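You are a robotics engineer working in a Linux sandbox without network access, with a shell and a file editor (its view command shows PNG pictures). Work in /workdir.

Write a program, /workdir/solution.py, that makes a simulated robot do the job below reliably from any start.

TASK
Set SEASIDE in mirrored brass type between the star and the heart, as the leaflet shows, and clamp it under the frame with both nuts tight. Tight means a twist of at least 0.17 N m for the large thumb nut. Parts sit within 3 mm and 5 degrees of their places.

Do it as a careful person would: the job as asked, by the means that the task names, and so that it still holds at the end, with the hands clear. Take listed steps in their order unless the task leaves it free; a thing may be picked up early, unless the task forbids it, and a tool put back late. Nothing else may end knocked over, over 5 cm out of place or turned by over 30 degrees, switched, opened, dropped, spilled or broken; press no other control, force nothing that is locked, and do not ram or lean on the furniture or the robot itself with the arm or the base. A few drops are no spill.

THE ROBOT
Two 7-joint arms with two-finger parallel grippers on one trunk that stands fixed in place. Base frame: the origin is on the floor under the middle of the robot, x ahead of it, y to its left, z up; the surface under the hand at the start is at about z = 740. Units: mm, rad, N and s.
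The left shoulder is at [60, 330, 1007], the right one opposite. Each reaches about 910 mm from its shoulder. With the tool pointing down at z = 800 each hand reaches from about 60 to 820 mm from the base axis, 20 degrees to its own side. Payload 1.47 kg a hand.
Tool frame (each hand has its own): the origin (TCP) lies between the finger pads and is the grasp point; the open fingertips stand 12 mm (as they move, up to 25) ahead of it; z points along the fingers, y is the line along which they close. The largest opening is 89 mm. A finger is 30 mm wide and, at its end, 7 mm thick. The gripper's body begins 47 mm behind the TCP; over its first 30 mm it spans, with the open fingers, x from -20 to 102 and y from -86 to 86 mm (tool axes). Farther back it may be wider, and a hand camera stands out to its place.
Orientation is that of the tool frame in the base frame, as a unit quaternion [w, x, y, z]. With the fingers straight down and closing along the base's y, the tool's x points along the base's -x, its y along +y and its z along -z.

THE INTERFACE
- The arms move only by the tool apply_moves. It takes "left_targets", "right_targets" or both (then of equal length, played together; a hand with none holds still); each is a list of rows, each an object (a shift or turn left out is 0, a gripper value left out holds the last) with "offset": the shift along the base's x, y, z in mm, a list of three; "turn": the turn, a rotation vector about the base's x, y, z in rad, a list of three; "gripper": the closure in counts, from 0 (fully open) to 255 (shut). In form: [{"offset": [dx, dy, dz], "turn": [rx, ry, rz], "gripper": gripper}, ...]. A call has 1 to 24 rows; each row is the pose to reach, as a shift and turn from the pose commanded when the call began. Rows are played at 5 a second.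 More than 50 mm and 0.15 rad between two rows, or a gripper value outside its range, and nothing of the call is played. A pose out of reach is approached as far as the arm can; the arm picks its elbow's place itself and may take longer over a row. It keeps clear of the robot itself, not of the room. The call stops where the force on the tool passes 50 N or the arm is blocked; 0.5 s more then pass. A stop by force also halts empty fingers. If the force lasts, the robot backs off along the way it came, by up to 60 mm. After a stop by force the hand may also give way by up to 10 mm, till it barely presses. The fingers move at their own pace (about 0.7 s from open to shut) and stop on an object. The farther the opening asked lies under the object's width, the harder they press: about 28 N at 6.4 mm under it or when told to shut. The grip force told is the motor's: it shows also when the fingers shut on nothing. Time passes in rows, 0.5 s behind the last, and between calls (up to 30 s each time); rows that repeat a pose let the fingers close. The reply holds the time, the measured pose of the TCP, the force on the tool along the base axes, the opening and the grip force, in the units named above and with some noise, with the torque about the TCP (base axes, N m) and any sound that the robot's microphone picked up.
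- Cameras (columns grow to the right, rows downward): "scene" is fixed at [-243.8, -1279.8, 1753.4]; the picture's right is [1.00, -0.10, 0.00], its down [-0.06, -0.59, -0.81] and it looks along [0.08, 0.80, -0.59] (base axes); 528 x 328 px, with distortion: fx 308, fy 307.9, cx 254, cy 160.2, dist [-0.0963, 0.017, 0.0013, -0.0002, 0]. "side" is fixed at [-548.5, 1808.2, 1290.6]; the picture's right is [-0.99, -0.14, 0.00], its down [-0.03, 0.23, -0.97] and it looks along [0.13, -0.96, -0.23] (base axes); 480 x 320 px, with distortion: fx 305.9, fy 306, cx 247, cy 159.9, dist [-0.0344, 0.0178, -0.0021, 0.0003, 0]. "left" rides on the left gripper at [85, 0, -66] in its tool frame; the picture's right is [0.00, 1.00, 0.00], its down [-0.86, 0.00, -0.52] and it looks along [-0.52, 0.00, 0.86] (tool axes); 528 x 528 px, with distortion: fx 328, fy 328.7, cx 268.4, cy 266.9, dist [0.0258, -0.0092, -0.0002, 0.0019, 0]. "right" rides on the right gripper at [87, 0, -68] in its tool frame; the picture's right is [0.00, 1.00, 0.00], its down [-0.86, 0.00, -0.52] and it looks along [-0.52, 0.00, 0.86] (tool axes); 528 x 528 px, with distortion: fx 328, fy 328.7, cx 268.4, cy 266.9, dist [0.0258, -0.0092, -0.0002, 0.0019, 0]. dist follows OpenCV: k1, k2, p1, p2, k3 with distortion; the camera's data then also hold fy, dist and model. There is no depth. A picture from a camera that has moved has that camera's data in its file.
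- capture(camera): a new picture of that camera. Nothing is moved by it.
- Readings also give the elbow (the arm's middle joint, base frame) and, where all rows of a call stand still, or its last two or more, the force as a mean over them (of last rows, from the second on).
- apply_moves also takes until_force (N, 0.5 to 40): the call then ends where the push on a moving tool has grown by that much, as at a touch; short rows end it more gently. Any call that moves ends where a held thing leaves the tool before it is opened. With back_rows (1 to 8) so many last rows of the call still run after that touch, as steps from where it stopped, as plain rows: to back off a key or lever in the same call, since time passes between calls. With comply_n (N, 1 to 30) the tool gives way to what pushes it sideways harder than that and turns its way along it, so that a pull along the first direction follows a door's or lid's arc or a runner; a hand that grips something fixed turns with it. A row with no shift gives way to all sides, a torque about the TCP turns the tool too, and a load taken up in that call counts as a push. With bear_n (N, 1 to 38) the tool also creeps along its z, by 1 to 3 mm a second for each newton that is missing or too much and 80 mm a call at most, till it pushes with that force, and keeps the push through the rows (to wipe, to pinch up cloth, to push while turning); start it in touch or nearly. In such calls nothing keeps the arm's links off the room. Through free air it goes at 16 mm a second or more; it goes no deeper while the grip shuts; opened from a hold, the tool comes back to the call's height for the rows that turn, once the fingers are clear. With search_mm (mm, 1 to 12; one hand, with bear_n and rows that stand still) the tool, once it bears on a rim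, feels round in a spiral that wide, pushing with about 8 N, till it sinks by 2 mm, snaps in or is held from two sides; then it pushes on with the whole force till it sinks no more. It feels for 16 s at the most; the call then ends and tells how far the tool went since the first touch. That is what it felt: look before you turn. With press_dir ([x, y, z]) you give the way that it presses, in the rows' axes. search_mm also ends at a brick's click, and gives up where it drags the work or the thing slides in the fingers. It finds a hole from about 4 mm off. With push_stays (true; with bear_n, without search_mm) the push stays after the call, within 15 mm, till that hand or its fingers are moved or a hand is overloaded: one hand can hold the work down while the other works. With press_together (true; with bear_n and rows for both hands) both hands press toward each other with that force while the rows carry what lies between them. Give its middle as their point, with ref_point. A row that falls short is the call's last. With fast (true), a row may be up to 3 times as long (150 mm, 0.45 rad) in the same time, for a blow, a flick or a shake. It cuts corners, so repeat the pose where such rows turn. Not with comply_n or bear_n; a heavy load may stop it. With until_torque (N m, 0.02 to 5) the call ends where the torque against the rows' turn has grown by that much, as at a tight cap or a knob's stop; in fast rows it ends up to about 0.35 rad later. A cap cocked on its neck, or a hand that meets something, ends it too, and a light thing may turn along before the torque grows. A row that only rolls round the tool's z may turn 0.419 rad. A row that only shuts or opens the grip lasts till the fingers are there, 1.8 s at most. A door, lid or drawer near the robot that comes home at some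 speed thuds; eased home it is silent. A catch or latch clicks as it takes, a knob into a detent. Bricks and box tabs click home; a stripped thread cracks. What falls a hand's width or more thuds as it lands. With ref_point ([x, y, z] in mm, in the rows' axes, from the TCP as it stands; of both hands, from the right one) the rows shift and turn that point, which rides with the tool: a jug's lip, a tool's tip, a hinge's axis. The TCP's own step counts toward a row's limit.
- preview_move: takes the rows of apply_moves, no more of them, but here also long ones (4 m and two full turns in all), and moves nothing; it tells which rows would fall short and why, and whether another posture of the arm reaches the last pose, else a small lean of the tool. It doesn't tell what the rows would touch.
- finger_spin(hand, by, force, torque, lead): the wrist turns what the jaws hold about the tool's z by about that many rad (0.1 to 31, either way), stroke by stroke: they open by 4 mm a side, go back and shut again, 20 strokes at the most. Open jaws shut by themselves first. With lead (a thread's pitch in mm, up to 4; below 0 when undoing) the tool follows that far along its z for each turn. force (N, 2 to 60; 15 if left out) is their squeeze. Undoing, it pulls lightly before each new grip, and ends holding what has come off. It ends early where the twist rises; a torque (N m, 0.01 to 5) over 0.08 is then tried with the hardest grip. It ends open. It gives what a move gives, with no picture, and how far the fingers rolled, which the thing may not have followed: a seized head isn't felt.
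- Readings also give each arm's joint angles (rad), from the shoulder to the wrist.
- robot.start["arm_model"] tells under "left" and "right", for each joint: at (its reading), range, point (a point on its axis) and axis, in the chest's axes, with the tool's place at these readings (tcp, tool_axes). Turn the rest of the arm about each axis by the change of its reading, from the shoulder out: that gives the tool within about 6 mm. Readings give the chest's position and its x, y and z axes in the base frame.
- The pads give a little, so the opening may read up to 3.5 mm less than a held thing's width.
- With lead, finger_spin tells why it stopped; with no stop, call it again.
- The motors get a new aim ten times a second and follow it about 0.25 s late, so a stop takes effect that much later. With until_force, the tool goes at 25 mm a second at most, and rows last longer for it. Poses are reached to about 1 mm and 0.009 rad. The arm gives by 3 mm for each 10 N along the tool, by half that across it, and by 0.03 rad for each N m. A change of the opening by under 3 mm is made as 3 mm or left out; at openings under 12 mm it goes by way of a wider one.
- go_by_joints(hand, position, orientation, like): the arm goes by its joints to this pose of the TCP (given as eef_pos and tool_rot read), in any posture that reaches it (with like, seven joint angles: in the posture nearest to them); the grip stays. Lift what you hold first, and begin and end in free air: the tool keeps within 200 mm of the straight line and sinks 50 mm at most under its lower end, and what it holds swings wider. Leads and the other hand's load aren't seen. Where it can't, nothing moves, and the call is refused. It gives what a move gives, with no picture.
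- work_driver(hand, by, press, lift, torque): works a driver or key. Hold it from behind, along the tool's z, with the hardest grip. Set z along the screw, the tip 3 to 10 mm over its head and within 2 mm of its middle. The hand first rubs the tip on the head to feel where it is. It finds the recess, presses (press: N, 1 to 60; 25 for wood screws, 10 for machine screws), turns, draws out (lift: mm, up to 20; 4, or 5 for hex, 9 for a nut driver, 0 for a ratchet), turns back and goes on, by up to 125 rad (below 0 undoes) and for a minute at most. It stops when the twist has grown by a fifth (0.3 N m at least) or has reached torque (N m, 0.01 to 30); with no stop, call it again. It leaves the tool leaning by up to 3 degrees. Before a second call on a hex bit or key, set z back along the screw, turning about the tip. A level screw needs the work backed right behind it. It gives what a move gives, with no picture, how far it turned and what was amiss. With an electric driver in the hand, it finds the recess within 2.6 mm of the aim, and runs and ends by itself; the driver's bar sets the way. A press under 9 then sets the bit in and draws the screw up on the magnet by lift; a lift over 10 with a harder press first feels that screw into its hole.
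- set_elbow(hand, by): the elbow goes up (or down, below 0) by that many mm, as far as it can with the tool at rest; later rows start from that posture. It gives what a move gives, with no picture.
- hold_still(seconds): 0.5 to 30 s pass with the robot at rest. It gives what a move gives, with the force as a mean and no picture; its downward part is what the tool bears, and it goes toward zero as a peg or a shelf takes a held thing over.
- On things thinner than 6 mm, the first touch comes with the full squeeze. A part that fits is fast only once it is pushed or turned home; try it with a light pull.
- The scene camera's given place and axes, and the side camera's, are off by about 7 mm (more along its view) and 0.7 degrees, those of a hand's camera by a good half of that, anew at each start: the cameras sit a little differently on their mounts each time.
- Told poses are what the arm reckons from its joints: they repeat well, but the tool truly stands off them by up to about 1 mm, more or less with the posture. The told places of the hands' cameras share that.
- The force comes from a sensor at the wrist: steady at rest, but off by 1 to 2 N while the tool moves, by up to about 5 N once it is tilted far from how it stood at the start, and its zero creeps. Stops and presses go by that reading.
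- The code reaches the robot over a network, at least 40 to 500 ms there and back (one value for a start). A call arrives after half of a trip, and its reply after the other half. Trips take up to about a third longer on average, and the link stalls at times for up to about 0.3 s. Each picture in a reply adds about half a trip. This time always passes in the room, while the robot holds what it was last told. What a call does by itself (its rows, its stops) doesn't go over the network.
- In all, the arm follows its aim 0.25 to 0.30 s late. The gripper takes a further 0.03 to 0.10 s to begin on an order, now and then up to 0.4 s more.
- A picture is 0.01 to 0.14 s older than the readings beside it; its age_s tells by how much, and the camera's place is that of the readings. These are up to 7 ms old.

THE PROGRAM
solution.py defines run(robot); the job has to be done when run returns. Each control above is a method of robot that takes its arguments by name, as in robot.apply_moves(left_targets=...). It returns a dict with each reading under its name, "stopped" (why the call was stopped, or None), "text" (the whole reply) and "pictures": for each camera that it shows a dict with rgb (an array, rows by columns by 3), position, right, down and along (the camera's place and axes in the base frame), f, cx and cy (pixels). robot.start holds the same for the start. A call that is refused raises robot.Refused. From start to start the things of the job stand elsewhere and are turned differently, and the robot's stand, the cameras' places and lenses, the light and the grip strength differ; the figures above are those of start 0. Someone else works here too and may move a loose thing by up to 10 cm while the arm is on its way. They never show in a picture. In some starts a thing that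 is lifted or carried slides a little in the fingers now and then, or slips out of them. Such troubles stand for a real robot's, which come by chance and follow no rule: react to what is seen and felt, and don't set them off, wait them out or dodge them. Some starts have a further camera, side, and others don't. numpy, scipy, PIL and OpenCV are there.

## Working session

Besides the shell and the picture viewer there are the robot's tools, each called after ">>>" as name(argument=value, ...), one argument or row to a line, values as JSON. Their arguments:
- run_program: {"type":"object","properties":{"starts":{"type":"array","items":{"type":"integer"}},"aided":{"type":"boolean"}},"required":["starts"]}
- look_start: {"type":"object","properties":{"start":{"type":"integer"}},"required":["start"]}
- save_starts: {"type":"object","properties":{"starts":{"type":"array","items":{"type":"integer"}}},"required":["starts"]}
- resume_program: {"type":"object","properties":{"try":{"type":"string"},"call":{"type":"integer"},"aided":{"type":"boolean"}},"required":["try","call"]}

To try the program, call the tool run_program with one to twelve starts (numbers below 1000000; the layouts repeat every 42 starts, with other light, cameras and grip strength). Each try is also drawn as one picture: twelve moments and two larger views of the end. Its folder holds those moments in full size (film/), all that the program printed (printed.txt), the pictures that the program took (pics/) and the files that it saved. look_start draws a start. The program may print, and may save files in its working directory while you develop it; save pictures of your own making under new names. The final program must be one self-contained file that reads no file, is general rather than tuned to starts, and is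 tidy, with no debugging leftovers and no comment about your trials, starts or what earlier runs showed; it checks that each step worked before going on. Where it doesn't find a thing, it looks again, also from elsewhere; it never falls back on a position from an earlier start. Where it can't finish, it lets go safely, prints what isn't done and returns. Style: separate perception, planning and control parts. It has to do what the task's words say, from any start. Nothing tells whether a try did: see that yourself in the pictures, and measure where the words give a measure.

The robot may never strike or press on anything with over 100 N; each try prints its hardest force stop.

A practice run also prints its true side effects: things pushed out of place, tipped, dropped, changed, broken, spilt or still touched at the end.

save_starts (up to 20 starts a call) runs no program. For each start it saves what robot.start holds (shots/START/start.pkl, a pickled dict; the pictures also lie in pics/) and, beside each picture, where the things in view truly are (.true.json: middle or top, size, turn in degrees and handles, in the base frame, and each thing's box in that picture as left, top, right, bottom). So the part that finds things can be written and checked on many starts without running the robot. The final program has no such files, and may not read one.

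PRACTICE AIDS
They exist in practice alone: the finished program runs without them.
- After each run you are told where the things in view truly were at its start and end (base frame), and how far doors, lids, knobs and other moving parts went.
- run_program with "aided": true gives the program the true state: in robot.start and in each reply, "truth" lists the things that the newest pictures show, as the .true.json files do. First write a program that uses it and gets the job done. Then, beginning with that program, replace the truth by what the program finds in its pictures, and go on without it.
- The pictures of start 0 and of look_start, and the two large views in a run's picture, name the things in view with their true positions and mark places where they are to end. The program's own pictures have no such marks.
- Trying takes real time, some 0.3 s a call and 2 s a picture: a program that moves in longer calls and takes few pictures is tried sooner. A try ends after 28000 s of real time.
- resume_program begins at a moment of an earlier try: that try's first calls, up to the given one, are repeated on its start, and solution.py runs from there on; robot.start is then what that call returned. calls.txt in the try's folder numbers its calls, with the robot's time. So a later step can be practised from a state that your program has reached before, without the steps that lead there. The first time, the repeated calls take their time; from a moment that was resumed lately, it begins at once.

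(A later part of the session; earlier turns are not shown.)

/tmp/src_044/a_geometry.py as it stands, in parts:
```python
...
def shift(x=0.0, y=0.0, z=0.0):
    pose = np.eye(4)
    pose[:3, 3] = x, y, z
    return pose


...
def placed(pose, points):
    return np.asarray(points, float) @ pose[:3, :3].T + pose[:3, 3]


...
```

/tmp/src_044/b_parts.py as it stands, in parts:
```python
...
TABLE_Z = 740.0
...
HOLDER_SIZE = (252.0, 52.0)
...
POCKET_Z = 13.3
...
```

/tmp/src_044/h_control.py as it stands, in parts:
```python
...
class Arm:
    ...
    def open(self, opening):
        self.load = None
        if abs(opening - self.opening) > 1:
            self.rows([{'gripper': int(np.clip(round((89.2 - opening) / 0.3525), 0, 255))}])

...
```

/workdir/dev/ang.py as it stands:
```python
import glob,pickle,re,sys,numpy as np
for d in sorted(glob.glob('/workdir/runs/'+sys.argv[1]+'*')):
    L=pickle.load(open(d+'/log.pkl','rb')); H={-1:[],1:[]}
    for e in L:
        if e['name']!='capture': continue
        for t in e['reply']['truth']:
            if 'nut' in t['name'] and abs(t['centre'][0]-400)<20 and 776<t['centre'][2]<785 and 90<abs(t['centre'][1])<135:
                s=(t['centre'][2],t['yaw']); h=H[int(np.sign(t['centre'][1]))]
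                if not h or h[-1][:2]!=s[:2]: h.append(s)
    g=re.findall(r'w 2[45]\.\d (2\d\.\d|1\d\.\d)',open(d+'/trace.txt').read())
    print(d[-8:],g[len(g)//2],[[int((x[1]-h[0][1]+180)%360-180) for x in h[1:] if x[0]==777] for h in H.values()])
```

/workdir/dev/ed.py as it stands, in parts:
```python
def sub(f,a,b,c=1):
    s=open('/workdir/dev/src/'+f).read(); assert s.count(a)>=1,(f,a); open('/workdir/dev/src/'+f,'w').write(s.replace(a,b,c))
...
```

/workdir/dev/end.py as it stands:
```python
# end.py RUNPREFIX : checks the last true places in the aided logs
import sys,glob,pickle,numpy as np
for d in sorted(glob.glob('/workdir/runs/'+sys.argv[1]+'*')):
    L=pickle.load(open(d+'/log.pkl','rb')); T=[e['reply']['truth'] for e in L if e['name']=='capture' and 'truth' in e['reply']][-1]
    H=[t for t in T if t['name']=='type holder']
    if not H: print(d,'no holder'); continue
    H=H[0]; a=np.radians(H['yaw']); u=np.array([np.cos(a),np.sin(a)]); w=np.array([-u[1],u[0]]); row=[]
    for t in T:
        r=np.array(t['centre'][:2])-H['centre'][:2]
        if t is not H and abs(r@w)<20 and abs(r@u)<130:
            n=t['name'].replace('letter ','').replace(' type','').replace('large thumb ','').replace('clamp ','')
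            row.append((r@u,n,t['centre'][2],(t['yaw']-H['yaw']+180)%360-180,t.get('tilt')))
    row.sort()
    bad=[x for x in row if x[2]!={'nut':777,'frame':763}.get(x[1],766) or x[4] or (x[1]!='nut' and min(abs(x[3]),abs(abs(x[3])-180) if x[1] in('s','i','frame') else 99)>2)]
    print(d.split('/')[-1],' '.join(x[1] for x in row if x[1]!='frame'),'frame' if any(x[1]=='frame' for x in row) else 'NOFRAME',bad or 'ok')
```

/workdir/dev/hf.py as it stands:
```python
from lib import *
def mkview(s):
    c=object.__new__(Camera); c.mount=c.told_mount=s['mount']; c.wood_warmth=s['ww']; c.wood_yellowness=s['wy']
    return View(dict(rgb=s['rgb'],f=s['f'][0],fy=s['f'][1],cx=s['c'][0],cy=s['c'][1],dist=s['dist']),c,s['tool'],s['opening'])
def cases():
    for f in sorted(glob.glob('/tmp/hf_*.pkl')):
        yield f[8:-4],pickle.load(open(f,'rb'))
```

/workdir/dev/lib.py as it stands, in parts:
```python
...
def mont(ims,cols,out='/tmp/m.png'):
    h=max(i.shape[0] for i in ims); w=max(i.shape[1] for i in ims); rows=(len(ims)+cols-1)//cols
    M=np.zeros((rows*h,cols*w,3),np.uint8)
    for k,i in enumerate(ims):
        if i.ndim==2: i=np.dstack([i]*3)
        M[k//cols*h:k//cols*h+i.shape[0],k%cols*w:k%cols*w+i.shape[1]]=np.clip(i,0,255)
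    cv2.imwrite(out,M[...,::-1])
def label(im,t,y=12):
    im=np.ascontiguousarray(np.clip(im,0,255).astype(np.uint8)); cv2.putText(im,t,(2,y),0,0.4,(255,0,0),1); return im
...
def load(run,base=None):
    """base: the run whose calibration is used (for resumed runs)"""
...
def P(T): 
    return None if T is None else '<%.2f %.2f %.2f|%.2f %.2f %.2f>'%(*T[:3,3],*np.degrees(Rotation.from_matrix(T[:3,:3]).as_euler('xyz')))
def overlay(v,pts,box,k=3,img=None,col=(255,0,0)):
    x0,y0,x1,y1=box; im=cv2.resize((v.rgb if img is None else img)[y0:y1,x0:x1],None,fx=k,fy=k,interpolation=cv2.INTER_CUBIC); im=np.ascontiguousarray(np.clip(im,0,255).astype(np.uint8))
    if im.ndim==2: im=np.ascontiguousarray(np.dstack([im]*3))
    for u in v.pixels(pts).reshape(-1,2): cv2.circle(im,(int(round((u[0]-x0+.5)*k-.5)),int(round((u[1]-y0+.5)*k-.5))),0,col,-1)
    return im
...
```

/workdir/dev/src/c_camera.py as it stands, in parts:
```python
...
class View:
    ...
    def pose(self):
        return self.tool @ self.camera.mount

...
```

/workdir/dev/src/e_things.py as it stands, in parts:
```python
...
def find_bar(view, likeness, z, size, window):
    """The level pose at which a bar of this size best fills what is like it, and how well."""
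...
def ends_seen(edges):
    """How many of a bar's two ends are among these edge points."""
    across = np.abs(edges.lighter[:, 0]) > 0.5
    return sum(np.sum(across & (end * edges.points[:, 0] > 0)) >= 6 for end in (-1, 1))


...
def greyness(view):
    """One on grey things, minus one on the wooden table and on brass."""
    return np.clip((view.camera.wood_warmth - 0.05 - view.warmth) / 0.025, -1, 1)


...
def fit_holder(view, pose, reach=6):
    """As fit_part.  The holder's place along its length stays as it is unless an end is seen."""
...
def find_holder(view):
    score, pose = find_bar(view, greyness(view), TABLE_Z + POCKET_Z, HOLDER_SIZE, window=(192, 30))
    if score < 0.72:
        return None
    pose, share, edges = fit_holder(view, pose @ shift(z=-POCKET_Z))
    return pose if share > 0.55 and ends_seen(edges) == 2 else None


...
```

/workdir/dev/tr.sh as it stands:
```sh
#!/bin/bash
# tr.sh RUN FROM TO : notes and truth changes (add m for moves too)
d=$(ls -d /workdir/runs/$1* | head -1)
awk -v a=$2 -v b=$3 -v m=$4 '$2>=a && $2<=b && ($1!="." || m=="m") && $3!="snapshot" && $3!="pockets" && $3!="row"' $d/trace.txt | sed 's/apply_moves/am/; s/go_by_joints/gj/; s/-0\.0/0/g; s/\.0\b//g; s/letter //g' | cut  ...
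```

>>> run_program(
  starts=[351,352,393,394],
  aided=true,
)

```text
start 351: the program ran to its end; ended at 917 s after 429 calls; force stops 0; side effects: none; picture: runs/049_start351/film.png
truly, at the start (base frame, mm): type holder middle [713.0, -123.0, 760.0], turned -68.0 degrees; star type middle [712.0, 68.0, 760.0], turned -90.0 degrees; letter s type middle [777.0, 116.0, 760.0], turned -12.0 degrees; letter e type middle [640.0, 248.0, 760.0], turned -82.0 degrees; letter a type middle [640.0, 68.0, 760.0], turned -90.0 degrees; letter s type middle [712.0, 188.0, 760.0], turned 0.0 degrees; letter i type middle [640.0, 188.0, 760.0], turned -96.0 degrees; letter d type middle [768.0, 189.0, 760.0], turned -125.0 degrees; letter e type middle [715.0, 110.0, 760.0], turned -42.0 degrees; heart type middle [640.0, 128.0, 760.0], turned -85.0 degrees; clamp frame middle [768.0, -445.0, 759.0], turned -90.0 degrees; large thumb nut middle [668.0, -374.0, 758.0], turned -90.0 degrees; large thumb nut middle [659.0, -419.0, 758.0], turned -5.0 degrees
truly, at the end (base frame, mm): type holder middle [401.0, -7.0, 760.0], turned -91.0 degrees; star type middle [400.0, -91.0, 766.0], turned -91.0 degrees; letter s type middle [401.0, -70.0, 766.0], turned 89.0 degrees; letter e type middle [401.0, -48.0, 766.0], turned -90.0 degrees; clamp frame middle [402.0, -6.0, 763.0], turned -91.0 degrees; large thumb nut middle [400.0, -119.0, 777.0], turned -120.0 degrees; large thumb nut middle [403.0, 105.0, 777.0], turned -34.0 degrees; eyelet tin middle [615.0, -675.0, 755.0], turned -84.0 degrees; red tape gun middle [499.0, -777.0, 769.0], turned 0.0 degrees; clamp board middle [713.0, -444.0, 748.0], turned -90.0 degrees
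SEASIDE is set and clamped.

start 352: the program ran to its end; ended at 934 s after 518 calls; force stops 0; side effects: none; picture: runs/049_start352/film.png
truly, at the start (base frame, mm): type holder middle [680.0, -128.0, 760.0], turned 4.0 degrees; star type middle [713.0, 53.0, 760.0], turned -107.0 degrees; letter s type middle [784.0, 128.0, 760.0], turned 90.0 degrees; letter e type middle [640.0, 248.0, 760.0], turned -82.0 degrees; letter a type middle [640.0, 68.0, 760.0], turned -90.0 degrees; letter s type middle [698.0, 187.0, 760.0], turned -180.0 degrees; letter i type middle [640.0, 188.0, 760.0], turned -96.0 degrees; letter d type middle [784.0, 188.0, 760.0], turned 90.0 degrees; letter e type middle [698.0, 146.0, 760.0], turned 3.0 degrees; heart type middle [640.0, 128.0, 760.0], turned -85.0 degrees; clamp frame middle [763.0, -465.0, 759.0], turned -94.0 degrees; large thumb nut middle [668.0, -389.0, 758.0], turned -94.0 degrees; large thumb nut middle [663.0, -468.0, 758.0], turned -94.0 degrees; clamp board middle [709.0, -461.0, 748.0], turned -94.0 degrees; eyelet tin middle [615.0, -675.0, 755.0], turned -84.0 degrees; type board middle [710.0, 170.0, 744.0], turned -90.0 degrees
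truly, at the end (base frame, mm): type holder middle [401.0, -8.0, 760.0], turned 89.0 degrees; star type middle [402.0, 76.0, 766.0], turned 89.0 degrees; letter s type middle [402.0, 56.0, 766.0], turned 90.0 degrees; letter e type middle [402.0, 35.0, 766.0], turned 90.0 degrees; letter a type middle [402.0, 13.0, 766.0], turned 90.0 degrees; letter s type middle [402.0, -8.0, 766.0], turned -90.0 degrees; letter i type middle [401.0, -29.0, 766.0], turned -90.0 degrees; letter d type middle [401.0, -50.0, 766.0], turned 89.0 degrees; letter e type middle [401.0, -70.0, 766.0], turned 89.0 degrees; heart type middle [401.0, -92.0, 766.0], turned 89.0 degrees; clamp frame middle [401.0, -7.0, 763.0], turned -90.0 degrees; large thumb nut middle [403.0, 104.0, 777.0], turned -121.0 degrees; eyelet tin middle [615.0, -675.0, 755.0], turned -84.0 degrees; red tape gun middle [499.0, -778.0, 769.0], turned 0.0 degrees; clamp board middle [709.0, -461.0, 748.0], turned -94.0 degrees
truly, parts that move: brown carton left top flap turns from 90 (shut) to 0 (open) degrees: 0 at the start, 0 to 0 on the way, 0 at the end
Trying again to set type 6 (A), because a part slipped out of the left hand.
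Trying again to set type 7 (E), because a part slipped out of the left hand.
SEASIDE is set and clamped.

start 393: the program ran to its end; ended at 891 s after 436 calls; force stops 0; side effects: none; picture: runs/049_start393/film.png
truly, at the start (base frame, mm): type holder middle [713.0, -123.0, 760.0], turned -68.0 degrees; star type middle [712.0, 68.0, 760.0], turned -90.0 degrees; letter s type middle [777.0, 116.0, 760.0], turned -12.0 degrees; letter e type middle [640.0, 248.0, 760.0], turned -82.0 degrees; letter a type middle [640.0, 68.0, 760.0], turned -90.0 degrees; letter s type middle [712.0, 188.0, 760.0], turned 0.0 degrees; letter i type middle [640.0, 188.0, 760.0], turned -96.0 degrees; letter d type middle [768.0, 189.0, 760.0], turned -125.0 degrees; letter e type middle [715.0, 110.0, 760.0], turned -42.0 degrees; heart type middle [640.0, 128.0, 760.0], turned -85.0 degrees; clamp frame middle [768.0, -445.0, 759.0], turned -90.0 degrees; large thumb nut middle [668.0, -374.0, 758.0], turned -90.0 degrees; large thumb nut middle [659.0, -419.0, 758.0], turned -5.0 degrees; letter t type middle [712.0, 248.0, 760.0], turned 85.0 degrees; type board middle [710.0, 170.0, 744.0], turned -90.0 degrees; clamp board middle [713.0, -444.0, 748.0], turned -90.0 degrees
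truly, at the end (base frame, mm): type holder middle [401.0, -7.0, 760.0], turned -91.0 degrees; star type middle [400.0, -92.0, 766.0], turned -91.0 degrees; letter s type middle [400.0, -70.0, 766.0], turned 89.0 degrees; letter e type middle [402.0, 56.0, 766.0], turned -91.0 degrees; letter a type middle [400.0, -28.0, 766.0], turned -91.0 degrees; letter s type middle [401.0, -7.0, 766.0], turned 89.0 degrees; letter i type middle [401.0, 14.0, 766.0], turned -91.0 degrees; letter e type middle [400.0, -49.0, 766.0], turned -91.0 degrees; heart type middle [402.0, 77.0, 766.0], turned -91.0 degrees; clamp frame middle [401.0, -7.0, 763.0], turned -91.0 degrees; large thumb nut middle [402.0, 105.0, 777.0], turned -33.0 degrees; eyelet tin middle [615.0, -675.0, 755.0], turned -84.0 degrees; red tape gun middle [499.0, -777.0, 769.0], turned 0.0 degrees; clamp board middle [713.0, -444.0, 748.0], turned -90.0 degrees
SEASIDE is set and clamped.

start 394: the program ran to its end; ended at 859 s after 465 calls; force stops 0; side effects: none; picture: runs/049_start394/film.png
truly, at the start (base frame, mm): type holder middle [680.0, -128.0, 760.0], turned 4.0 degrees; star type middle [713.0, 53.0, 760.0], turned -107.0 degrees; letter s type middle [784.0, 128.0, 760.0], turned 90.0 degrees; letter e type middle [640.0, 248.0, 760.0], turned -82.0 degrees; letter a type middle [640.0, 68.0, 760.0], turned -90.0 degrees; letter s type middle [698.0, 187.0, 760.0], turned -180.0 degrees; letter i type middle [640.0, 188.0, 760.0], turned -96.0 degrees; letter d type middle [784.0, 188.0, 760.0], turned 90.0 degrees; letter e type middle [698.0, 146.0, 760.0], turned 3.0 degrees; heart type middle [640.0, 128.0, 760.0], turned -85.0 degrees; clamp frame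 middle [764.0, -465.0, 759.0], turned -94.0 degrees; large thumb nut middle [668.0, -388.0, 758.0], turned -94.0 degrees; large thumb nut middle [663.0, -468.0, 758.0], turned -94.0 degrees; clamp board middle [709.0, -461.0, 748.0], turned -94.0 degrees; title stamp leaflet middle [973.0, -142.0, 873.0], turned -89.0 degrees; letter f type middle [784.0, 68.0, 760.0], turned -90.0 degrees
truly, at the end (base frame, mm): type holder middle [400.0, -8.0, 760.0], turned 89.0 degrees; star type middle [401.0, 76.0, 766.0], turned 89.0 degrees; letter s type middle [401.0, 56.0, 766.0], turned 89.0 degrees; letter e type middle [401.0, 34.0, 766.0], turned 89.0 degrees; letter a type middle [400.0, 13.0, 766.0], turned 89.0 degrees; letter s type middle [400.0, -8.0, 766.0], turned -91.0 degrees; letter i type middle [400.0, -29.0, 766.0], turned -91.0 degrees; letter d type middle [399.0, -50.0, 766.0], turned 89.0 degrees; letter e type middle [399.0, -70.0, 766.0], turned 89.0 degrees; heart type middle [399.0, -92.0, 766.0], turned 89.0 degrees; clamp frame middle [400.0, -8.0, 763.0], turned -91.0 degrees; large thumb nut middle [402.0, 104.0, 777.0], turned -122.0 degrees; large thumb nut middle [398.0, -120.0, 777.0], turned -120.0 degrees; eyelet tin middle [615.0, -675.0, 755.0], turned -84.0 degrees; red tape gun middle [499.0, -777.0, 769.0], turned 0.0 degrees; clamp board middle [709.0, -461.0, 748.0], turned -94.0 degrees
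SEASIDE is set and clamped.
```

```bash
cd /workdir/dev; for s in 351 352 393 394; do echo == $s; a=$(grep "snapshot lay_frame" ../runs/049_start$s/trace.txt | head -1 | cut -d' ' -f2); b=$(grep "snapshot put_nut" ../runs/049_start$s/trace.txt | head -1 | cut -d' ' -f2); W=120 ./tr.sh 049_start$s $((a+1)) $((b-1)); done; python3 end.py 049; python3 ang.py 049
```

```text
== 351
# 200 plan <768.4 -447 757.3|0 0 -90.5> <-15 -1.2 19.5|177 0 -180> 74 17.69
# 204 frame <767.8 -446 756.4|0 0 89.4> 0.87 0.67 0.67 1 False
# 208 frame <768.7 -446.6 757|0 0 89.4> 0.80 0.97 0.97 2 True
# 208 plan <768.7 -446.6 757|0 0 89.4> <-15 1.2 19.5|-177 0 180> 74 18.58
# 212 frame <768.3 -444.6 756.8|0 0 89.4> 0.90 0.76 0.76 2 False
# 216 frame <768.9 -446.4 757.1|0 0 89.4> 0.78 0.95 0.95 2 True
# 216 plan <768.9 -446.4 757.1|0 0 89.4> <-15 1.2 19.5|-177 0 180> 74 18.57
T 223 clamp frame(769, -445, 793) y-90 t0
# 223 held frame <0 0.4 -0.4|0 0.1 0.1> 0.85 0
T 227 clamp frame(401, -6, 793) y-90 t0
# 227 held frame <0 0 -0.1|0 0 0> 0.98 0
# 227 off <0.2 0.2 29.7|-0.1 -0.1 0.5>
T 230 clamp frame(402, -6, 787) y-91 t0
# 230 held frame <0 0 0|0 0 0> 0.98 0
# 230 off <-0.2 0.1 23.6|-0.2 0 -0.1>
# 232 insert 0 0.21 <-0.2 -0.3 -0.2|0.1 -0.1 0.1>
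T 235 clamp frame(402, -6, 763) y-91 t0
# 235 ends [[-112.00 -0.21 -0.10] [112.00 -0.50 0.69]] 1.00
== 352
# 285 plan <765.4 -465.7 753.9|0 0 -93.8> <-15 -1.2 19.5|177 0 -180> 74 17.85
# 289 frame <765.7 -452.5 763.8|0 0 86.5> 0.89 0.70 0.75 1 False
# 293 frame <764.7 -464.4 755.1|0 0 86.4> 0.89 0.97 0.96 2 True
# 293 plan <764.7 -464.4 755.1|0 0 86.4> <-15 1.2 19.5|-177 0 180> 74 18.62
# 297 frame <764.2 -464.1 756|0 0 86.4> 0.93 0.89 0.89 2 False
# 301 frame <764.3 -464.3 755.1|0 0 86.3> 0.89 0.97 0.96 2 True
# 301 plan <764.3 -464.3 755.1|0 0 86.3> <-15 1.2 19.5|-177 0 180> 74 18.62
T 309 clamp frame(764, -465, 794) y-94 t0
# 309 held frame <0 0.2 1.1|0 0 0.1> 0.96 0
T 313 clamp frame(400, -9, 793) y-91 t0
# 313 held frame <0 0 -0.1|0 0 0> 1.00 0
# 313 off <-2.4 1.3 29.5|0.2 0.1 -0.3>
T 316 clamp frame(401, -7, 787) y-90 t0
# 316 held frame <0 0 0|0 0 0> 1.00 0
# 316 off <-0.3 0.1 23.6|0.1 0.2 0.2>
# 318 insert 0 -0.14 <-0.3 -0.1 0.1|-0.2 0.1 -0.2>
T 321 clamp frame(402, -7, 763) y-90 t0
# 321 ends [[-112.00 -0.31 0.09] [112.00 0.52 -0.33]] 1.00
== 393
# 206 plan <767.5 -446.8 754.9|0 0 -90.6> <-15 -1.2 19.5|177 0 -180> 74 17.69
# 210 frame <767.7 -445.4 755.7|0 0 89.4> 0.91 0.83 0.84 1 False
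# 214 frame <768.5 -446.7 755.2|0 0 89.6> 0.82 0.96 0.97 2 True
# 214 plan <768.5 -446.7 755.2|0 0 89.6> <-15 1.2 19.5|-177 0 180> 74 18.57
# 218 frame <768 -445.3 756.1|0 0 89.5> 0.94 0.84 0.85 1 False
# 222 frame <768 -446.7 754.9|0 0 89.6> 0.84 0.97 0.97 2 True
# 222 plan <768 -446.7 754.9|0 0 89.6> <-15 1.2 19.5|-177 0 180> 74 18.57
T 230 clamp frame(768, -445, 794) y-90 t0
# 230 held frame <0 0.4 1.5|0 0.2 -0.2> 0.93 0
T 234 clamp frame(401, -5, 793) y-90 t0
# 234 held frame <0 0 -0.1|0 0 0> 0.98 0
# 234 off <0.5 -0.1 29|0.2 0.2 -0.1>
T 237 clamp frame(401, -6, 787) y-90 t0
# 237 held frame <0 0 0|0 0 0> 0.98 0
# 237 off <0.1 -0.2 23.6|0.2 0.2 -0.1>
# 239 insert 0 07 <0.2 -0.1 0.1|-0.2 0.2 0.1>
T 242 clamp frame(401, -6, 763) y-90 t0
# 242 ends [[-112.00 0.04 -0.17] [112.00 -0.28 -0.37]] 0.98
== 394
# 235 plan <764.3 -465.4 755.2|0 0 -93.2> <-15 -1.2 19.5|177 0 -180> 74 17.81
# 239 frame <765.3 -453.4 763|0 0 86.6> 0.91 0.60 0.70 1 False
# 243 frame <763.8 -465.6 754.8|0 0 86.8> 0.91 0.97 0.97 2 True
# 243 plan <763.8 -465.6 754.8|0 0 86.8> <-15 1.2 19.5|-177 0 180> 74 18.60
# 247 frame <763.8 -464.8 754.8|0 0 86.6> 0.91 0.84 0.84 2 False
# 251 frame <763.3 -465.8 754.4|0 0 86.9> 0.90 0.97 0.97 2 True
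# 251 plan <763.3 -465.8 754.4|0 0 86.9> <-15 1.2 19.5|-177 0 180> 74 18.60
T 259 clamp frame(762, -464, 796) y-94 t0
# 259 held frame <0 0.2 1.4|0 0.4 -0.3> 0.89 0
T 263 clamp frame(400, -8, 794) y-91 t0
# 263 held frame <0 0 -0.1|0 0 0> 1.00 0
# 263 off <-1 0.8 29.9|0.1 0.1 -0.4>
T 266 clamp frame(401, -7, 788) y-91 t0
# 266 held frame <0 0 0|0 0 0> 1.00 0
# 266 off <0 0.1 23.9|0 0.2 0.2>
# 268 insert 0 -0.11 <0.2 -0.5 0.1|-0.2 0 -0.2>
T 271 clamp frame(401, -7, 763) y-91 t0
# 271 ends [[-112.00 -0.83 0.02] [112.00 02 -0.34]] 0.96
049_start351 nut heart e d i s a e s star nut frame ok
049_start352 nut heart e d i s a e s star nut frame ok
049_start393 nut heart e d i s a e s star nut frame ok
049_start394 nut heart e d i s a e s star nut frame ok
start351 28.4 [[-28, -29], [-29]]
start352 27.4 [[-24], [-23, -27]]
start393 28.1 [[-28, -32], [-28]]
start394 28.3 [[-26], [-25, -28]]
```

```bash
cd /workdir/dev; cat > /tmp/b.py <<'E'
from hf import *
ims=[]
for run,ns in (('024_start21',(38,41,53,56)),('024_start23',(17,)),('020_start6',(17,))):
    S=pickle.load(open(f'/tmp/sv_{run}.pkl','rb'))
    for s in S:
        if s['n'] in ns:
            v=mkview(s); score,pose=find_bar(v,greyness(v),TABLE_Z+POCKET_Z,HOLDER_SIZE,window=(192,30))
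            p,share,e=fit_holder(v,pose@shift(z=-POCKET_Z)); print(run,s['n'],P(v.tool),P(p))
            ims.append(label(cv2.resize(overlay(v,placed(p,e.points),(0,0,528,528),1),(400,400),interpolation=cv2.INTER_AREA),f'{run} {s["n"]}'))
mont(ims,3)
E
./py /tmp/b.py; grep -E " work | plan | holder " ../runs/024_start21/trace.txt | head -8 | cut -c1-130
```

```text
024_start21 38 <453.30 66.20 1099.70|179.88 9.18 179.99> <400.34 64.61 740.00|0.00 0.00 6.83>
024_start21 41 <409.90 129.00 1100.10|179.77 9.29 179.98> <401.13 65.33 740.00|0.00 0.00 6.83>
024_start21 53 <290.00 131.40 1100.20|-179.88 9.06 -179.88> <400.33 64.71 740.00|0.00 0.00 6.88>
024_start21 56 <289.80 1.90 1099.80|-179.76 8.95 -179.87> <398.71 63.59 740.00|0.00 0.00 6.92>
024_start23 17 <453.30 -5.10 1100.00|179.99 8.95 179.88> <641.67 38.39 740.00|0.00 0.00 48.35>
020_start6 17 <453.60 -52.60 1100.00|-179.78 9.06 179.90> <700.62 -32.15 740.00|0.00 0.00 152.56>
# 17 plan <698.6 99.1 740.0|0.0 0.0 147.8> <0.0 -0.0 25.3|180.0 0.0 -0.0> 72 4.60
# 21 holder <698.0 97.4 740.0|0.0 0.0 147.8> 0.88
# 21 plan <698.0 97.4 740.0|0.0 0.0 147.8> <0.0 -0.0 25.3|180.0 0.0 -0.0> 72 2.10
# 71 plan <400.1 67.8 740.0|0.0 0.0 6.9> <-0.0 0.0 25.3|180.0 0.0 180.0> 72 5.10
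# 75 holder <400.3 63.3 740.0|0.0 0.0 6.7> 0.91
# 75 plan <400.3 63.3 740.0|0.0 0.0 6.7> <-0.0 0.0 25.3|180.0 0.0 180.0> 72 3.14
# 88 work <402.7 3.8 740.0|0.0 0.0 90.5>
# 94 plan <661.0 322.0 747.3|0.0 0.0 -122.4> <7.0 0.0 34.5|180.0 0.0 180.0> 30 8.15
```

View /tmp/m.png

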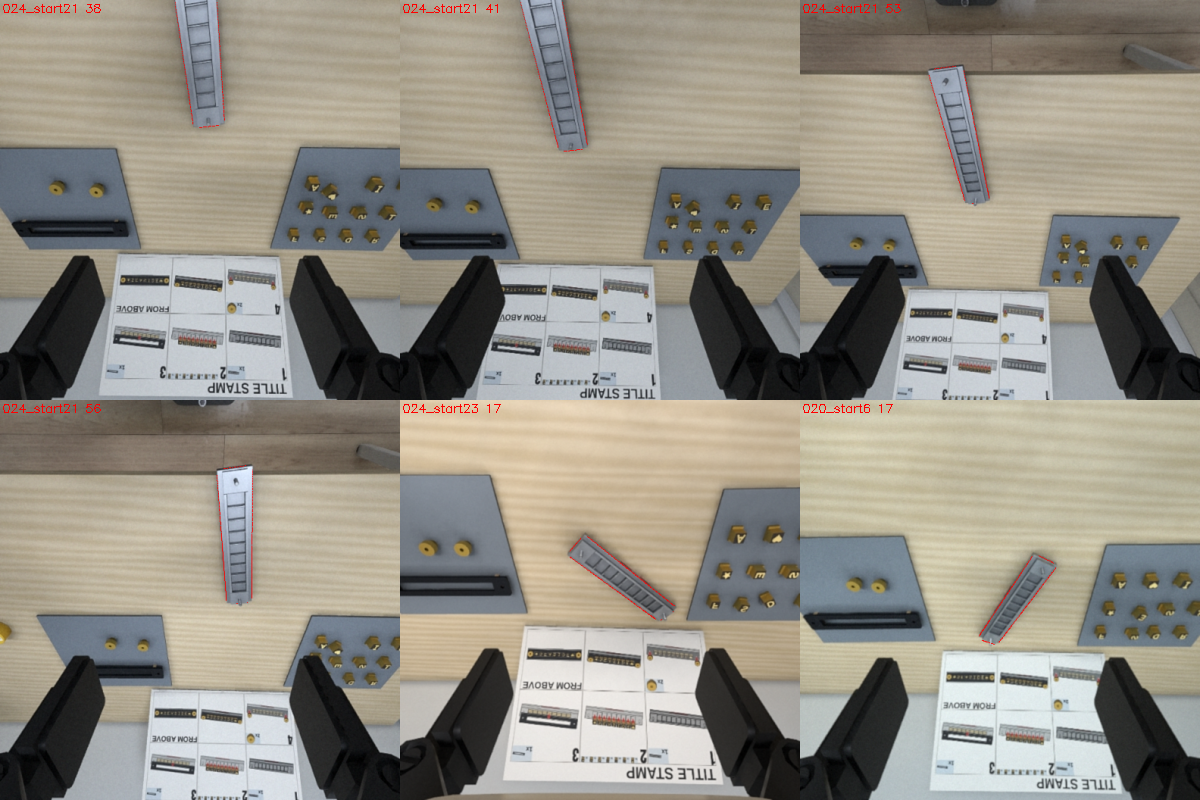

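```bash
cd /workdir/dev; python3 - <<'E'
from ed import *
sub('e_things.py','''    return pose if share > 0.55 and ends_seen(edges) == 2 else None''','''    return pose if share > 0.55 and ends_seen(edges) >= (1 if score > 0.88 else 2) else None''')
E
./build.sh
```

```text
2041 ../solution.py
```

>>> save_starts(
  starts=[400,401,402,403,404,405,406,407,408,409,410,411,412,413,414,415,416,417,418,419],
)

```text
shots/400: start.pkl, pics/000_scene.true.json, pics/000_right.true.json, pics/000_left.true.json, pics/000_side.true.json
shots/401: start.pkl, pics/000_scene.true.json, pics/000_right.true.json, pics/000_left.true.json, pics/000_side.true.json
shots/402: start.pkl, pics/000_scene.true.json, pics/000_right.true.json, pics/000_left.true.json, pics/000_side.true.json
shots/403: start.pkl, pics/000_scene.true.json, pics/000_right.true.json, pics/000_left.true.json, pics/000_side.true.json
shots/404: start.pkl, pics/000_scene.true.json, pics/000_right.true.json, pics/000_left.true.json, pics/000_side.true.json
shots/405: start.pkl, pics/000_scene.true.json, pics/000_right.true.json, pics/000_left.true.json, pics/000_side.true.json
shots/406: start.pkl, pics/000_scene.true.json, pics/000_right.true.json, pics/000_left.true.json, pics/000_side.true.json
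shots/407: start.pkl, pics/000_scene.true.json, pics/000_right.true.json, pics/000_left.true.json, pics/000_side.true.json
shots/408: start.pkl, pics/000_scene.true.json, pics/000_right.true.json, pics/000_left.true.json, pics/000_side.true.json
shots/409: start.pkl, pics/000_scene.true.json, pics/000_right.true.json, pics/000_left.true.json, pics/000_side.true.json
shots/410: start.pkl, pics/000_scene.true.json, pics/000_right.true.json, pics/000_left.true.json, pics/000_side.true.json
shots/411: start.pkl, pics/000_scene.true.json, pics/000_right.true.json, pics/000_left.true.json, pics/000_side.true.json
shots/412: start.pkl, pics/000_scene.true.json, pics/000_right.true.json, pics/000_left.true.json, pics/000_side.true.json
shots/413: start.pkl, pics/000_scene.true.json, pics/000_right.true.json, pics/000_left.true.json, pics/000_side.true.json
shots/414: start.pkl, pics/000_scene.true.json, pics/000_right.true.json, pics/000_left.true.json, pics/000_side.true.json
shots/415: start.pkl, pics/000_scene.true.json, pics/000_right.true.json, pics/000_left.true.json, pics/000_side.true.json
shots/416: start.pkl, pics/000_scene.true.json, pics/000_right.true.json, pics/000_left.true.json, pics/000_side.true.json
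shots/417: start.pkl, pics/000_scene.true.json, pics/000_right.true.json, pics/000_left.true.json, pics/000_side.true.json
shots/418: start.pkl, pics/000_scene.true.json, pics/000_right.true.json, pics/000_left.true.json, pics/000_side.true.json
shots/419: start.pkl, pics/000_scene.true.json, pics/000_right.true.json, pics/000_left.true.json, pics/000_side.true.json
```

>>> save_starts(
  starts=[420,421,422,423,424,425,426,427,428,429,430,431,432,433,434,435,436,437,438,439],
)

```text
shots/420: start.pkl, pics/000_scene.true.json, pics/000_right.true.json, pics/000_left.true.json, pics/000_side.true.json
shots/421: start.pkl, pics/000_scene.true.json, pics/000_right.true.json, pics/000_left.true.json, pics/000_side.true.json
shots/422: start.pkl, pics/000_scene.true.json, pics/000_right.true.json, pics/000_left.true.json, pics/000_side.true.json
shots/423: start.pkl, pics/000_scene.true.json, pics/000_right.true.json, pics/000_left.true.json, pics/000_side.true.json
shots/424: start.pkl, pics/000_scene.true.json, pics/000_right.true.json, pics/000_left.true.json, pics/000_side.true.json
shots/425: start.pkl, pics/000_scene.true.json, pics/000_right.true.json, pics/000_left.true.json, pics/000_side.true.json
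shots/426: start.pkl, pics/000_scene.true.json, pics/000_right.true.json, pics/000_left.true.json, pics/000_side.true.json
shots/427: start.pkl, pics/000_scene.true.json, pics/000_right.true.json, pics/000_left.true.json, pics/000_side.true.json
shots/428: start.pkl, pics/000_scene.true.json, pics/000_right.true.json, pics/000_left.true.json, pics/000_side.true.json
shots/429: start.pkl, pics/000_scene.true.json, pics/000_right.true.json, pics/000_left.true.json, pics/000_side.true.json
shots/430: start.pkl, pics/000_scene.true.json, pics/000_right.true.json, pics/000_left.true.json, pics/000_side.true.json
shots/431: start.pkl, pics/000_scene.true.json, pics/000_right.true.json, pics/000_left.true.json, pics/000_side.true.json
shots/432: start.pkl, pics/000_scene.true.json, pics/000_right.true.json, pics/000_left.true.json, pics/000_side.true.json
shots/433: start.pkl, pics/000_scene.true.json, pics/000_right.true.json, pics/000_left.true.json, pics/000_side.true.json
shots/434: start.pkl, pics/000_scene.true.json, pics/000_right.true.json, pics/000_left.true.json, pics/000_side.true.json
shots/435: start.pkl, pics/000_scene.true.json, pics/000_right.true.json, pics/000_left.true.json, pics/000_side.true.json
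shots/436: start.pkl, pics/000_scene.true.json, pics/000_right.true.json, pics/000_left.true.json, pics/000_side.true.json
shots/437: start.pkl, pics/000_scene.true.json, pics/000_right.true.json, pics/000_left.true.json, pics/000_side.true.json
shots/438: start.pkl, pics/000_scene.true.json, pics/000_right.true.json, pics/000_left.true.json, pics/000_side.true.json
shots/439: start.pkl, pics/000_scene.true.json, pics/000_right.true.json, pics/000_left.true.json, pics/000_side.true.json
```

>>> save_starts(
  starts=[440,441,442,443,444,445,446,447,448,449,450,451,452,453,454,455,456,457,458,459],
)

```text
shots/440: start.pkl, pics/000_scene.true.json, pics/000_right.true.json, pics/000_left.true.json, pics/000_side.true.json
shots/441: start.pkl, pics/000_scene.true.json, pics/000_right.true.json, pics/000_left.true.json, pics/000_side.true.json
shots/442: start.pkl, pics/000_scene.true.json, pics/000_right.true.json, pics/000_left.true.json, pics/000_side.true.json
shots/443: start.pkl, pics/000_scene.true.json, pics/000_right.true.json, pics/000_left.true.json, pics/000_side.true.json
shots/444: start.pkl, pics/000_scene.true.json, pics/000_right.true.json, pics/000_left.true.json, pics/000_side.true.json
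shots/445: start.pkl, pics/000_scene.true.json, pics/000_right.true.json, pics/000_left.true.json, pics/000_side.true.json
shots/446: start.pkl, pics/000_scene.true.json, pics/000_right.true.json, pics/000_left.true.json, pics/000_side.true.json
shots/447: start.pkl, pics/000_scene.true.json, pics/000_right.true.json, pics/000_left.true.json, pics/000_side.true.json
shots/448: start.pkl, pics/000_scene.true.json, pics/000_right.true.json, pics/000_left.true.json, pics/000_side.true.json
shots/449: start.pkl, pics/000_scene.true.json, pics/000_right.true.json, pics/000_left.true.json, pics/000_side.true.json
shots/450: start.pkl, pics/000_scene.true.json, pics/000_right.true.json, pics/000_left.true.json, pics/000_side.true.json
shots/451: start.pkl, pics/000_scene.true.json, pics/000_right.true.json, pics/000_left.true.json, pics/000_side.true.json
shots/452: start.pkl, pics/000_scene.true.json, pics/000_right.true.json, pics/000_left.true.json, pics/000_side.true.json
shots/453: start.pkl, pics/000_scene.true.json, pics/000_right.true.json, pics/000_left.true.json, pics/000_side.true.json
shots/454: start.pkl, pics/000_scene.true.json, pics/000_right.true.json, pics/000_left.true.json, pics/000_side.true.json
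shots/455: start.pkl, pics/000_scene.true.json, pics/000_right.true.json, pics/000_left.true.json, pics/000_side.true.json
shots/456: start.pkl, pics/000_scene.true.json, pics/000_right.true.json, pics/000_left.true.json, pics/000_side.true.json
shots/457: start.pkl, pics/000_scene.true.json, pics/000_right.true.json, pics/000_left.true.json, pics/000_side.true.json
shots/458: start.pkl, pics/000_scene.true.json, pics/000_right.true.json, pics/000_left.true.json, pics/000_side.true.json
shots/459: start.pkl, pics/000_scene.true.json, pics/000_right.true.json, pics/000_left.true.json, pics/000_side.true.json
```

>>> save_starts(
  starts=[460,461,462,463,464,465,466,467,468,469,470,471,472,473,474,475,476,477,478,479],
)

```text
shots/460: start.pkl, pics/000_scene.true.json, pics/000_right.true.json, pics/000_left.true.json, pics/000_side.true.json
shots/461: start.pkl, pics/000_scene.true.json, pics/000_right.true.json, pics/000_left.true.json, pics/000_side.true.json
shots/462: start.pkl, pics/000_scene.true.json, pics/000_right.true.json, pics/000_left.true.json, pics/000_side.true.json
shots/463: start.pkl, pics/000_scene.true.json, pics/000_right.true.json, pics/000_left.true.json, pics/000_side.true.json
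shots/464: start.pkl, pics/000_scene.true.json, pics/000_right.true.json, pics/000_left.true.json, pics/000_side.true.json
shots/465: start.pkl, pics/000_scene.true.json, pics/000_right.true.json, pics/000_left.true.json, pics/000_side.true.json
shots/466: start.pkl, pics/000_scene.true.json, pics/000_right.true.json, pics/000_left.true.json, pics/000_side.true.json
shots/467: start.pkl, pics/000_scene.true.json, pics/000_right.true.json, pics/000_left.true.json, pics/000_side.true.json
shots/468: start.pkl, pics/000_scene.true.json, pics/000_right.true.json, pics/000_left.true.json, pics/000_side.true.json
shots/469: start.pkl, pics/000_scene.true.json, pics/000_right.true.json, pics/000_left.true.json, pics/000_side.true.json
shots/470: start.pkl, pics/000_scene.true.json, pics/000_right.true.json, pics/000_left.true.json, pics/000_side.true.json
shots/471: start.pkl, pics/000_scene.true.json, pics/000_right.true.json, pics/000_left.true.json, pics/000_side.true.json
shots/472: start.pkl, pics/000_scene.true.json, pics/000_right.true.json, pics/000_left.true.json, pics/000_side.true.json
shots/473: start.pkl, pics/000_scene.true.json, pics/000_right.true.json, pics/000_left.true.json, pics/000_side.true.json
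shots/474: start.pkl, pics/000_scene.true.json, pics/000_right.true.json, pics/000_left.true.json, pics/000_side.true.json
shots/475: start.pkl, pics/000_scene.true.json, pics/000_right.true.json, pics/000_left.true.json, pics/000_side.true.json
shots/476: start.pkl, pics/000_scene.true.json, pics/000_right.true.json, pics/000_left.true.json, pics/000_side.true.json
shots/477: start.pkl, pics/000_scene.true.json, pics/000_right.true.json, pics/000_left.true.json, pics/000_side.true.json
shots/478: start.pkl, pics/000_scene.true.json, pics/000_right.true.json, pics/000_left.true.json, pics/000_side.true.json
shots/479: start.pkl, pics/000_scene.true.json, pics/000_right.true.json, pics/000_left.true.json, pics/000_side.true.json
```

>>> save_starts(
  starts=[480,481,482,483,484,485,486,487,488,489,490,491,492,493,494,495,496,497,498,499],
)

```text
shots/480: start.pkl, pics/000_scene.true.json, pics/000_right.true.json, pics/000_left.true.json, pics/000_side.true.json
shots/481: start.pkl, pics/000_scene.true.json, pics/000_right.true.json, pics/000_left.true.json, pics/000_side.true.json
shots/482: start.pkl, pics/000_scene.true.json, pics/000_right.true.json, pics/000_left.true.json, pics/000_side.true.json
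shots/483: start.pkl, pics/000_scene.true.json, pics/000_right.true.json, pics/000_left.true.json, pics/000_side.true.json
shots/484: start.pkl, pics/000_scene.true.json, pics/000_right.true.json, pics/000_left.true.json, pics/000_side.true.json
shots/485: start.pkl, pics/000_scene.true.json, pics/000_right.true.json, pics/000_left.true.json, pics/000_side.true.json
shots/486: start.pkl, pics/000_scene.true.json, pics/000_right.true.json, pics/000_left.true.json, pics/000_side.true.json
shots/487: start.pkl, pics/000_scene.true.json, pics/000_right.true.json, pics/000_left.true.json, pics/000_side.true.json
shots/488: start.pkl, pics/000_scene.true.json, pics/000_right.true.json, pics/000_left.true.json, pics/000_side.true.json
shots/489: start.pkl, pics/000_scene.true.json, pics/000_right.true.json, pics/000_left.true.json, pics/000_side.true.json
shots/490: start.pkl, pics/000_scene.true.json, pics/000_right.true.json, pics/000_left.true.json, pics/000_side.true.json
shots/491: start.pkl, pics/000_scene.true.json, pics/000_right.true.json, pics/000_left.true.json, pics/000_side.true.json
shots/492: start.pkl, pics/000_scene.true.json, pics/000_right.true.json, pics/000_left.true.json, pics/000_side.true.json
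shots/493: start.pkl, pics/000_scene.true.json, pics/000_right.true.json, pics/000_left.true.json, pics/000_side.true.json
shots/494: start.pkl, pics/000_scene.true.json, pics/000_right.true.json, pics/000_left.true.json, pics/000_side.true.json
shots/495: start.pkl, pics/000_scene.true.json, pics/000_right.true.json, pics/000_left.true.json, pics/000_side.true.json
shots/496: start.pkl, pics/000_scene.true.json, pics/000_right.true.json, pics/000_left.true.json, pics/000_side.true.json
shots/497: start.pkl, pics/000_scene.true.json, pics/000_right.true.json, pics/000_left.true.json, pics/000_side.true.json
shots/498: start.pkl, pics/000_scene.true.json, pics/000_right.true.json, pics/000_left.true.json, pics/000_side.true.json
shots/499: start.pkl, pics/000_scene.true.json, pics/000_right.true.json, pics/000_left.true.json, pics/000_side.true.json
```

>>> save_starts(
  starts=[500,501,502,503,504,505,506,507,508,509,510,511,512,513,514,515,516,517,518,519],
)

```text
shots/500: start.pkl, pics/000_scene.true.json, pics/000_right.true.json, pics/000_left.true.json, pics/000_side.true.json
shots/501: start.pkl, pics/000_scene.true.json, pics/000_right.true.json, pics/000_left.true.json, pics/000_side.true.json
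shots/502: start.pkl, pics/000_scene.true.json, pics/000_right.true.json, pics/000_left.true.json, pics/000_side.true.json
shots/503: start.pkl, pics/000_scene.true.json, pics/000_right.true.json, pics/000_left.true.json, pics/000_side.true.json
shots/504: start.pkl, pics/000_scene.true.json, pics/000_right.true.json, pics/000_left.true.json, pics/000_side.true.json
shots/505: start.pkl, pics/000_scene.true.json, pics/000_right.true.json, pics/000_left.true.json, pics/000_side.true.json
shots/506: start.pkl, pics/000_scene.true.json, pics/000_right.true.json, pics/000_left.true.json, pics/000_side.true.json
shots/507: start.pkl, pics/000_scene.true.json, pics/000_right.true.json, pics/000_left.true.json, pics/000_side.true.json
shots/508: start.pkl, pics/000_scene.true.json, pics/000_right.true.json, pics/000_left.true.json, pics/000_side.true.json
shots/509: start.pkl, pics/000_scene.true.json, pics/000_right.true.json, pics/000_left.true.json, pics/000_side.true.json
shots/510: start.pkl, pics/000_scene.true.json, pics/000_right.true.json, pics/000_left.true.json, pics/000_side.true.json
shots/511: start.pkl, pics/000_scene.true.json, pics/000_right.true.json, pics/000_left.true.json, pics/000_side.true.json
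shots/512: start.pkl, pics/000_scene.true.json, pics/000_right.true.json, pics/000_left.true.json, pics/000_side.true.json
shots/513: start.pkl, pics/000_scene.true.json, pics/000_right.true.json, pics/000_left.true.json, pics/000_side.true.json
shots/514: start.pkl, pics/000_scene.true.json, pics/000_right.true.json, pics/000_left.true.json, pics/000_side.true.json
shots/515: start.pkl, pics/000_scene.true.json, pics/000_right.true.json, pics/000_left.true.json, pics/000_side.true.json
shots/516: start.pkl, pics/000_scene.true.json, pics/000_right.true.json, pics/000_left.true.json, pics/000_side.true.json
shots/517: start.pkl, pics/000_scene.true.json, pics/000_right.true.json, pics/000_left.true.json, pics/000_side.true.json
shots/518: start.pkl, pics/000_scene.true.json, pics/000_right.true.json, pics/000_left.true.json, pics/000_side.true.json
shots/519: start.pkl, pics/000_scene.true.json, pics/000_right.true.json, pics/000_left.true.json, pics/000_side.true.json
```

>>> save_starts(
  starts=[520,521,522,523,524,525,526,527,528,529,530,531,532,533,534,535,536,537,538,539],
)

```text
shots/520: start.pkl, pics/000_scene.true.json, pics/000_right.true.json, pics/000_left.true.json, pics/000_side.true.json
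shots/521: start.pkl, pics/000_scene.true.json, pics/000_right.true.json, pics/000_left.true.json, pics/000_side.true.json
shots/522: start.pkl, pics/000_scene.true.json, pics/000_right.true.json, pics/000_left.true.json, pics/000_side.true.json
shots/523: start.pkl, pics/000_scene.true.json, pics/000_right.true.json, pics/000_left.true.json, pics/000_side.true.json
shots/524: start.pkl, pics/000_scene.true.json, pics/000_right.true.json, pics/000_left.true.json, pics/000_side.true.json
shots/525: start.pkl, pics/000_scene.true.json, pics/000_right.true.json, pics/000_left.true.json, pics/000_side.true.json
shots/526: start.pkl, pics/000_scene.true.json, pics/000_right.true.json, pics/000_left.true.json, pics/000_side.true.json
shots/527: start.pkl, pics/000_scene.true.json, pics/000_right.true.json, pics/000_left.true.json, pics/000_side.true.json
shots/528: start.pkl, pics/000_scene.true.json, pics/000_right.true.json, pics/000_left.true.json, pics/000_side.true.json
shots/529: start.pkl, pics/000_scene.true.json, pics/000_right.true.json, pics/000_left.true.json, pics/000_side.true.json
shots/530: start.pkl, pics/000_scene.true.json, pics/000_right.true.json, pics/000_left.true.json, pics/000_side.true.json
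shots/531: start.pkl, pics/000_scene.true.json, pics/000_right.true.json, pics/000_left.true.json, pics/000_side.true.json
shots/532: start.pkl, pics/000_scene.true.json, pics/000_right.true.json, pics/000_left.true.json, pics/000_side.true.json
shots/533: start.pkl, pics/000_scene.true.json, pics/000_right.true.json, pics/000_left.true.json, pics/000_side.true.json
shots/534: start.pkl, pics/000_scene.true.json, pics/000_right.true.json, pics/000_left.true.json, pics/000_side.true.json
shots/535: start.pkl, pics/000_scene.true.json, pics/000_right.true.json, pics/000_left.true.json, pics/000_side.true.json
shots/536: start.pkl, pics/000_scene.true.json, pics/000_right.true.json, pics/000_left.true.json, pics/000_side.true.json
shots/537: start.pkl, pics/000_scene.true.json, pics/000_right.true.json, pics/000_left.true.json, pics/000_side.true.json
shots/538: start.pkl, pics/000_scene.true.json, pics/000_right.true.json, pics/000_left.true.json, pics/000_side.true.json
shots/539: start.pkl, pics/000_scene.true.json, pics/000_right.true.json, pics/000_left.true.json, pics/000_side.true.json
```

>>> save_starts(
  starts=[540,541,542,543,544,545,546,547,548,549,550,551,552,553,554,555,556,557,558,559],
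)

```text
shots/540: start.pkl, pics/000_scene.true.json, pics/000_right.true.json, pics/000_left.true.json, pics/000_side.true.json
shots/541: start.pkl, pics/000_scene.true.json, pics/000_right.true.json, pics/000_left.true.json, pics/000_side.true.json
shots/542: start.pkl, pics/000_scene.true.json, pics/000_right.true.json, pics/000_left.true.json, pics/000_side.true.json
shots/543: start.pkl, pics/000_scene.true.json, pics/000_right.true.json, pics/000_left.true.json, pics/000_side.true.json
shots/544: start.pkl, pics/000_scene.true.json, pics/000_right.true.json, pics/000_left.true.json, pics/000_side.true.json
shots/545: start.pkl, pics/000_scene.true.json, pics/000_right.true.json, pics/000_left.true.json, pics/000_side.true.json
shots/546: start.pkl, pics/000_scene.true.json, pics/000_right.true.json, pics/000_left.true.json, pics/000_side.true.json
shots/547: start.pkl, pics/000_scene.true.json, pics/000_right.true.json, pics/000_left.true.json, pics/000_side.true.json
shots/548: start.pkl, pics/000_scene.true.json, pics/000_right.true.json, pics/000_left.true.json, pics/000_side.true.json
shots/549: start.pkl, pics/000_scene.true.json, pics/000_right.true.json, pics/000_left.true.json, pics/000_side.true.json
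shots/550: start.pkl, pics/000_scene.true.json, pics/000_right.true.json, pics/000_left.true.json, pics/000_side.true.json
shots/551: start.pkl, pics/000_scene.true.json, pics/000_right.true.json, pics/000_left.true.json, pics/000_side.true.json
shots/552: start.pkl, pics/000_scene.true.json, pics/000_right.true.json, pics/000_left.true.json, pics/000_side.true.json
shots/553: start.pkl, pics/000_scene.true.json, pics/000_right.true.json, pics/000_left.true.json, pics/000_side.true.json
shots/554: start.pkl, pics/000_scene.true.json, pics/000_right.true.json, pics/000_left.true.json, pics/000_side.true.json
shots/555: start.pkl, pics/000_scene.true.json, pics/000_right.true.json, pics/000_left.true.json, pics/000_side.true.json
shots/556: start.pkl, pics/000_scene.true.json, pics/000_right.true.json, pics/000_left.true.json, pics/000_side.true.json
shots/557: start.pkl, pics/000_scene.true.json, pics/000_right.true.json, pics/000_left.true.json, pics/000_side.true.json
shots/558: start.pkl, pics/000_scene.true.json, pics/000_right.true.json, pics/000_left.true.json, pics/000_side.true.json
shots/559: start.pkl, pics/000_scene.true.json, pics/000_right.true.json, pics/000_left.true.json, pics/000_side.true.json
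```

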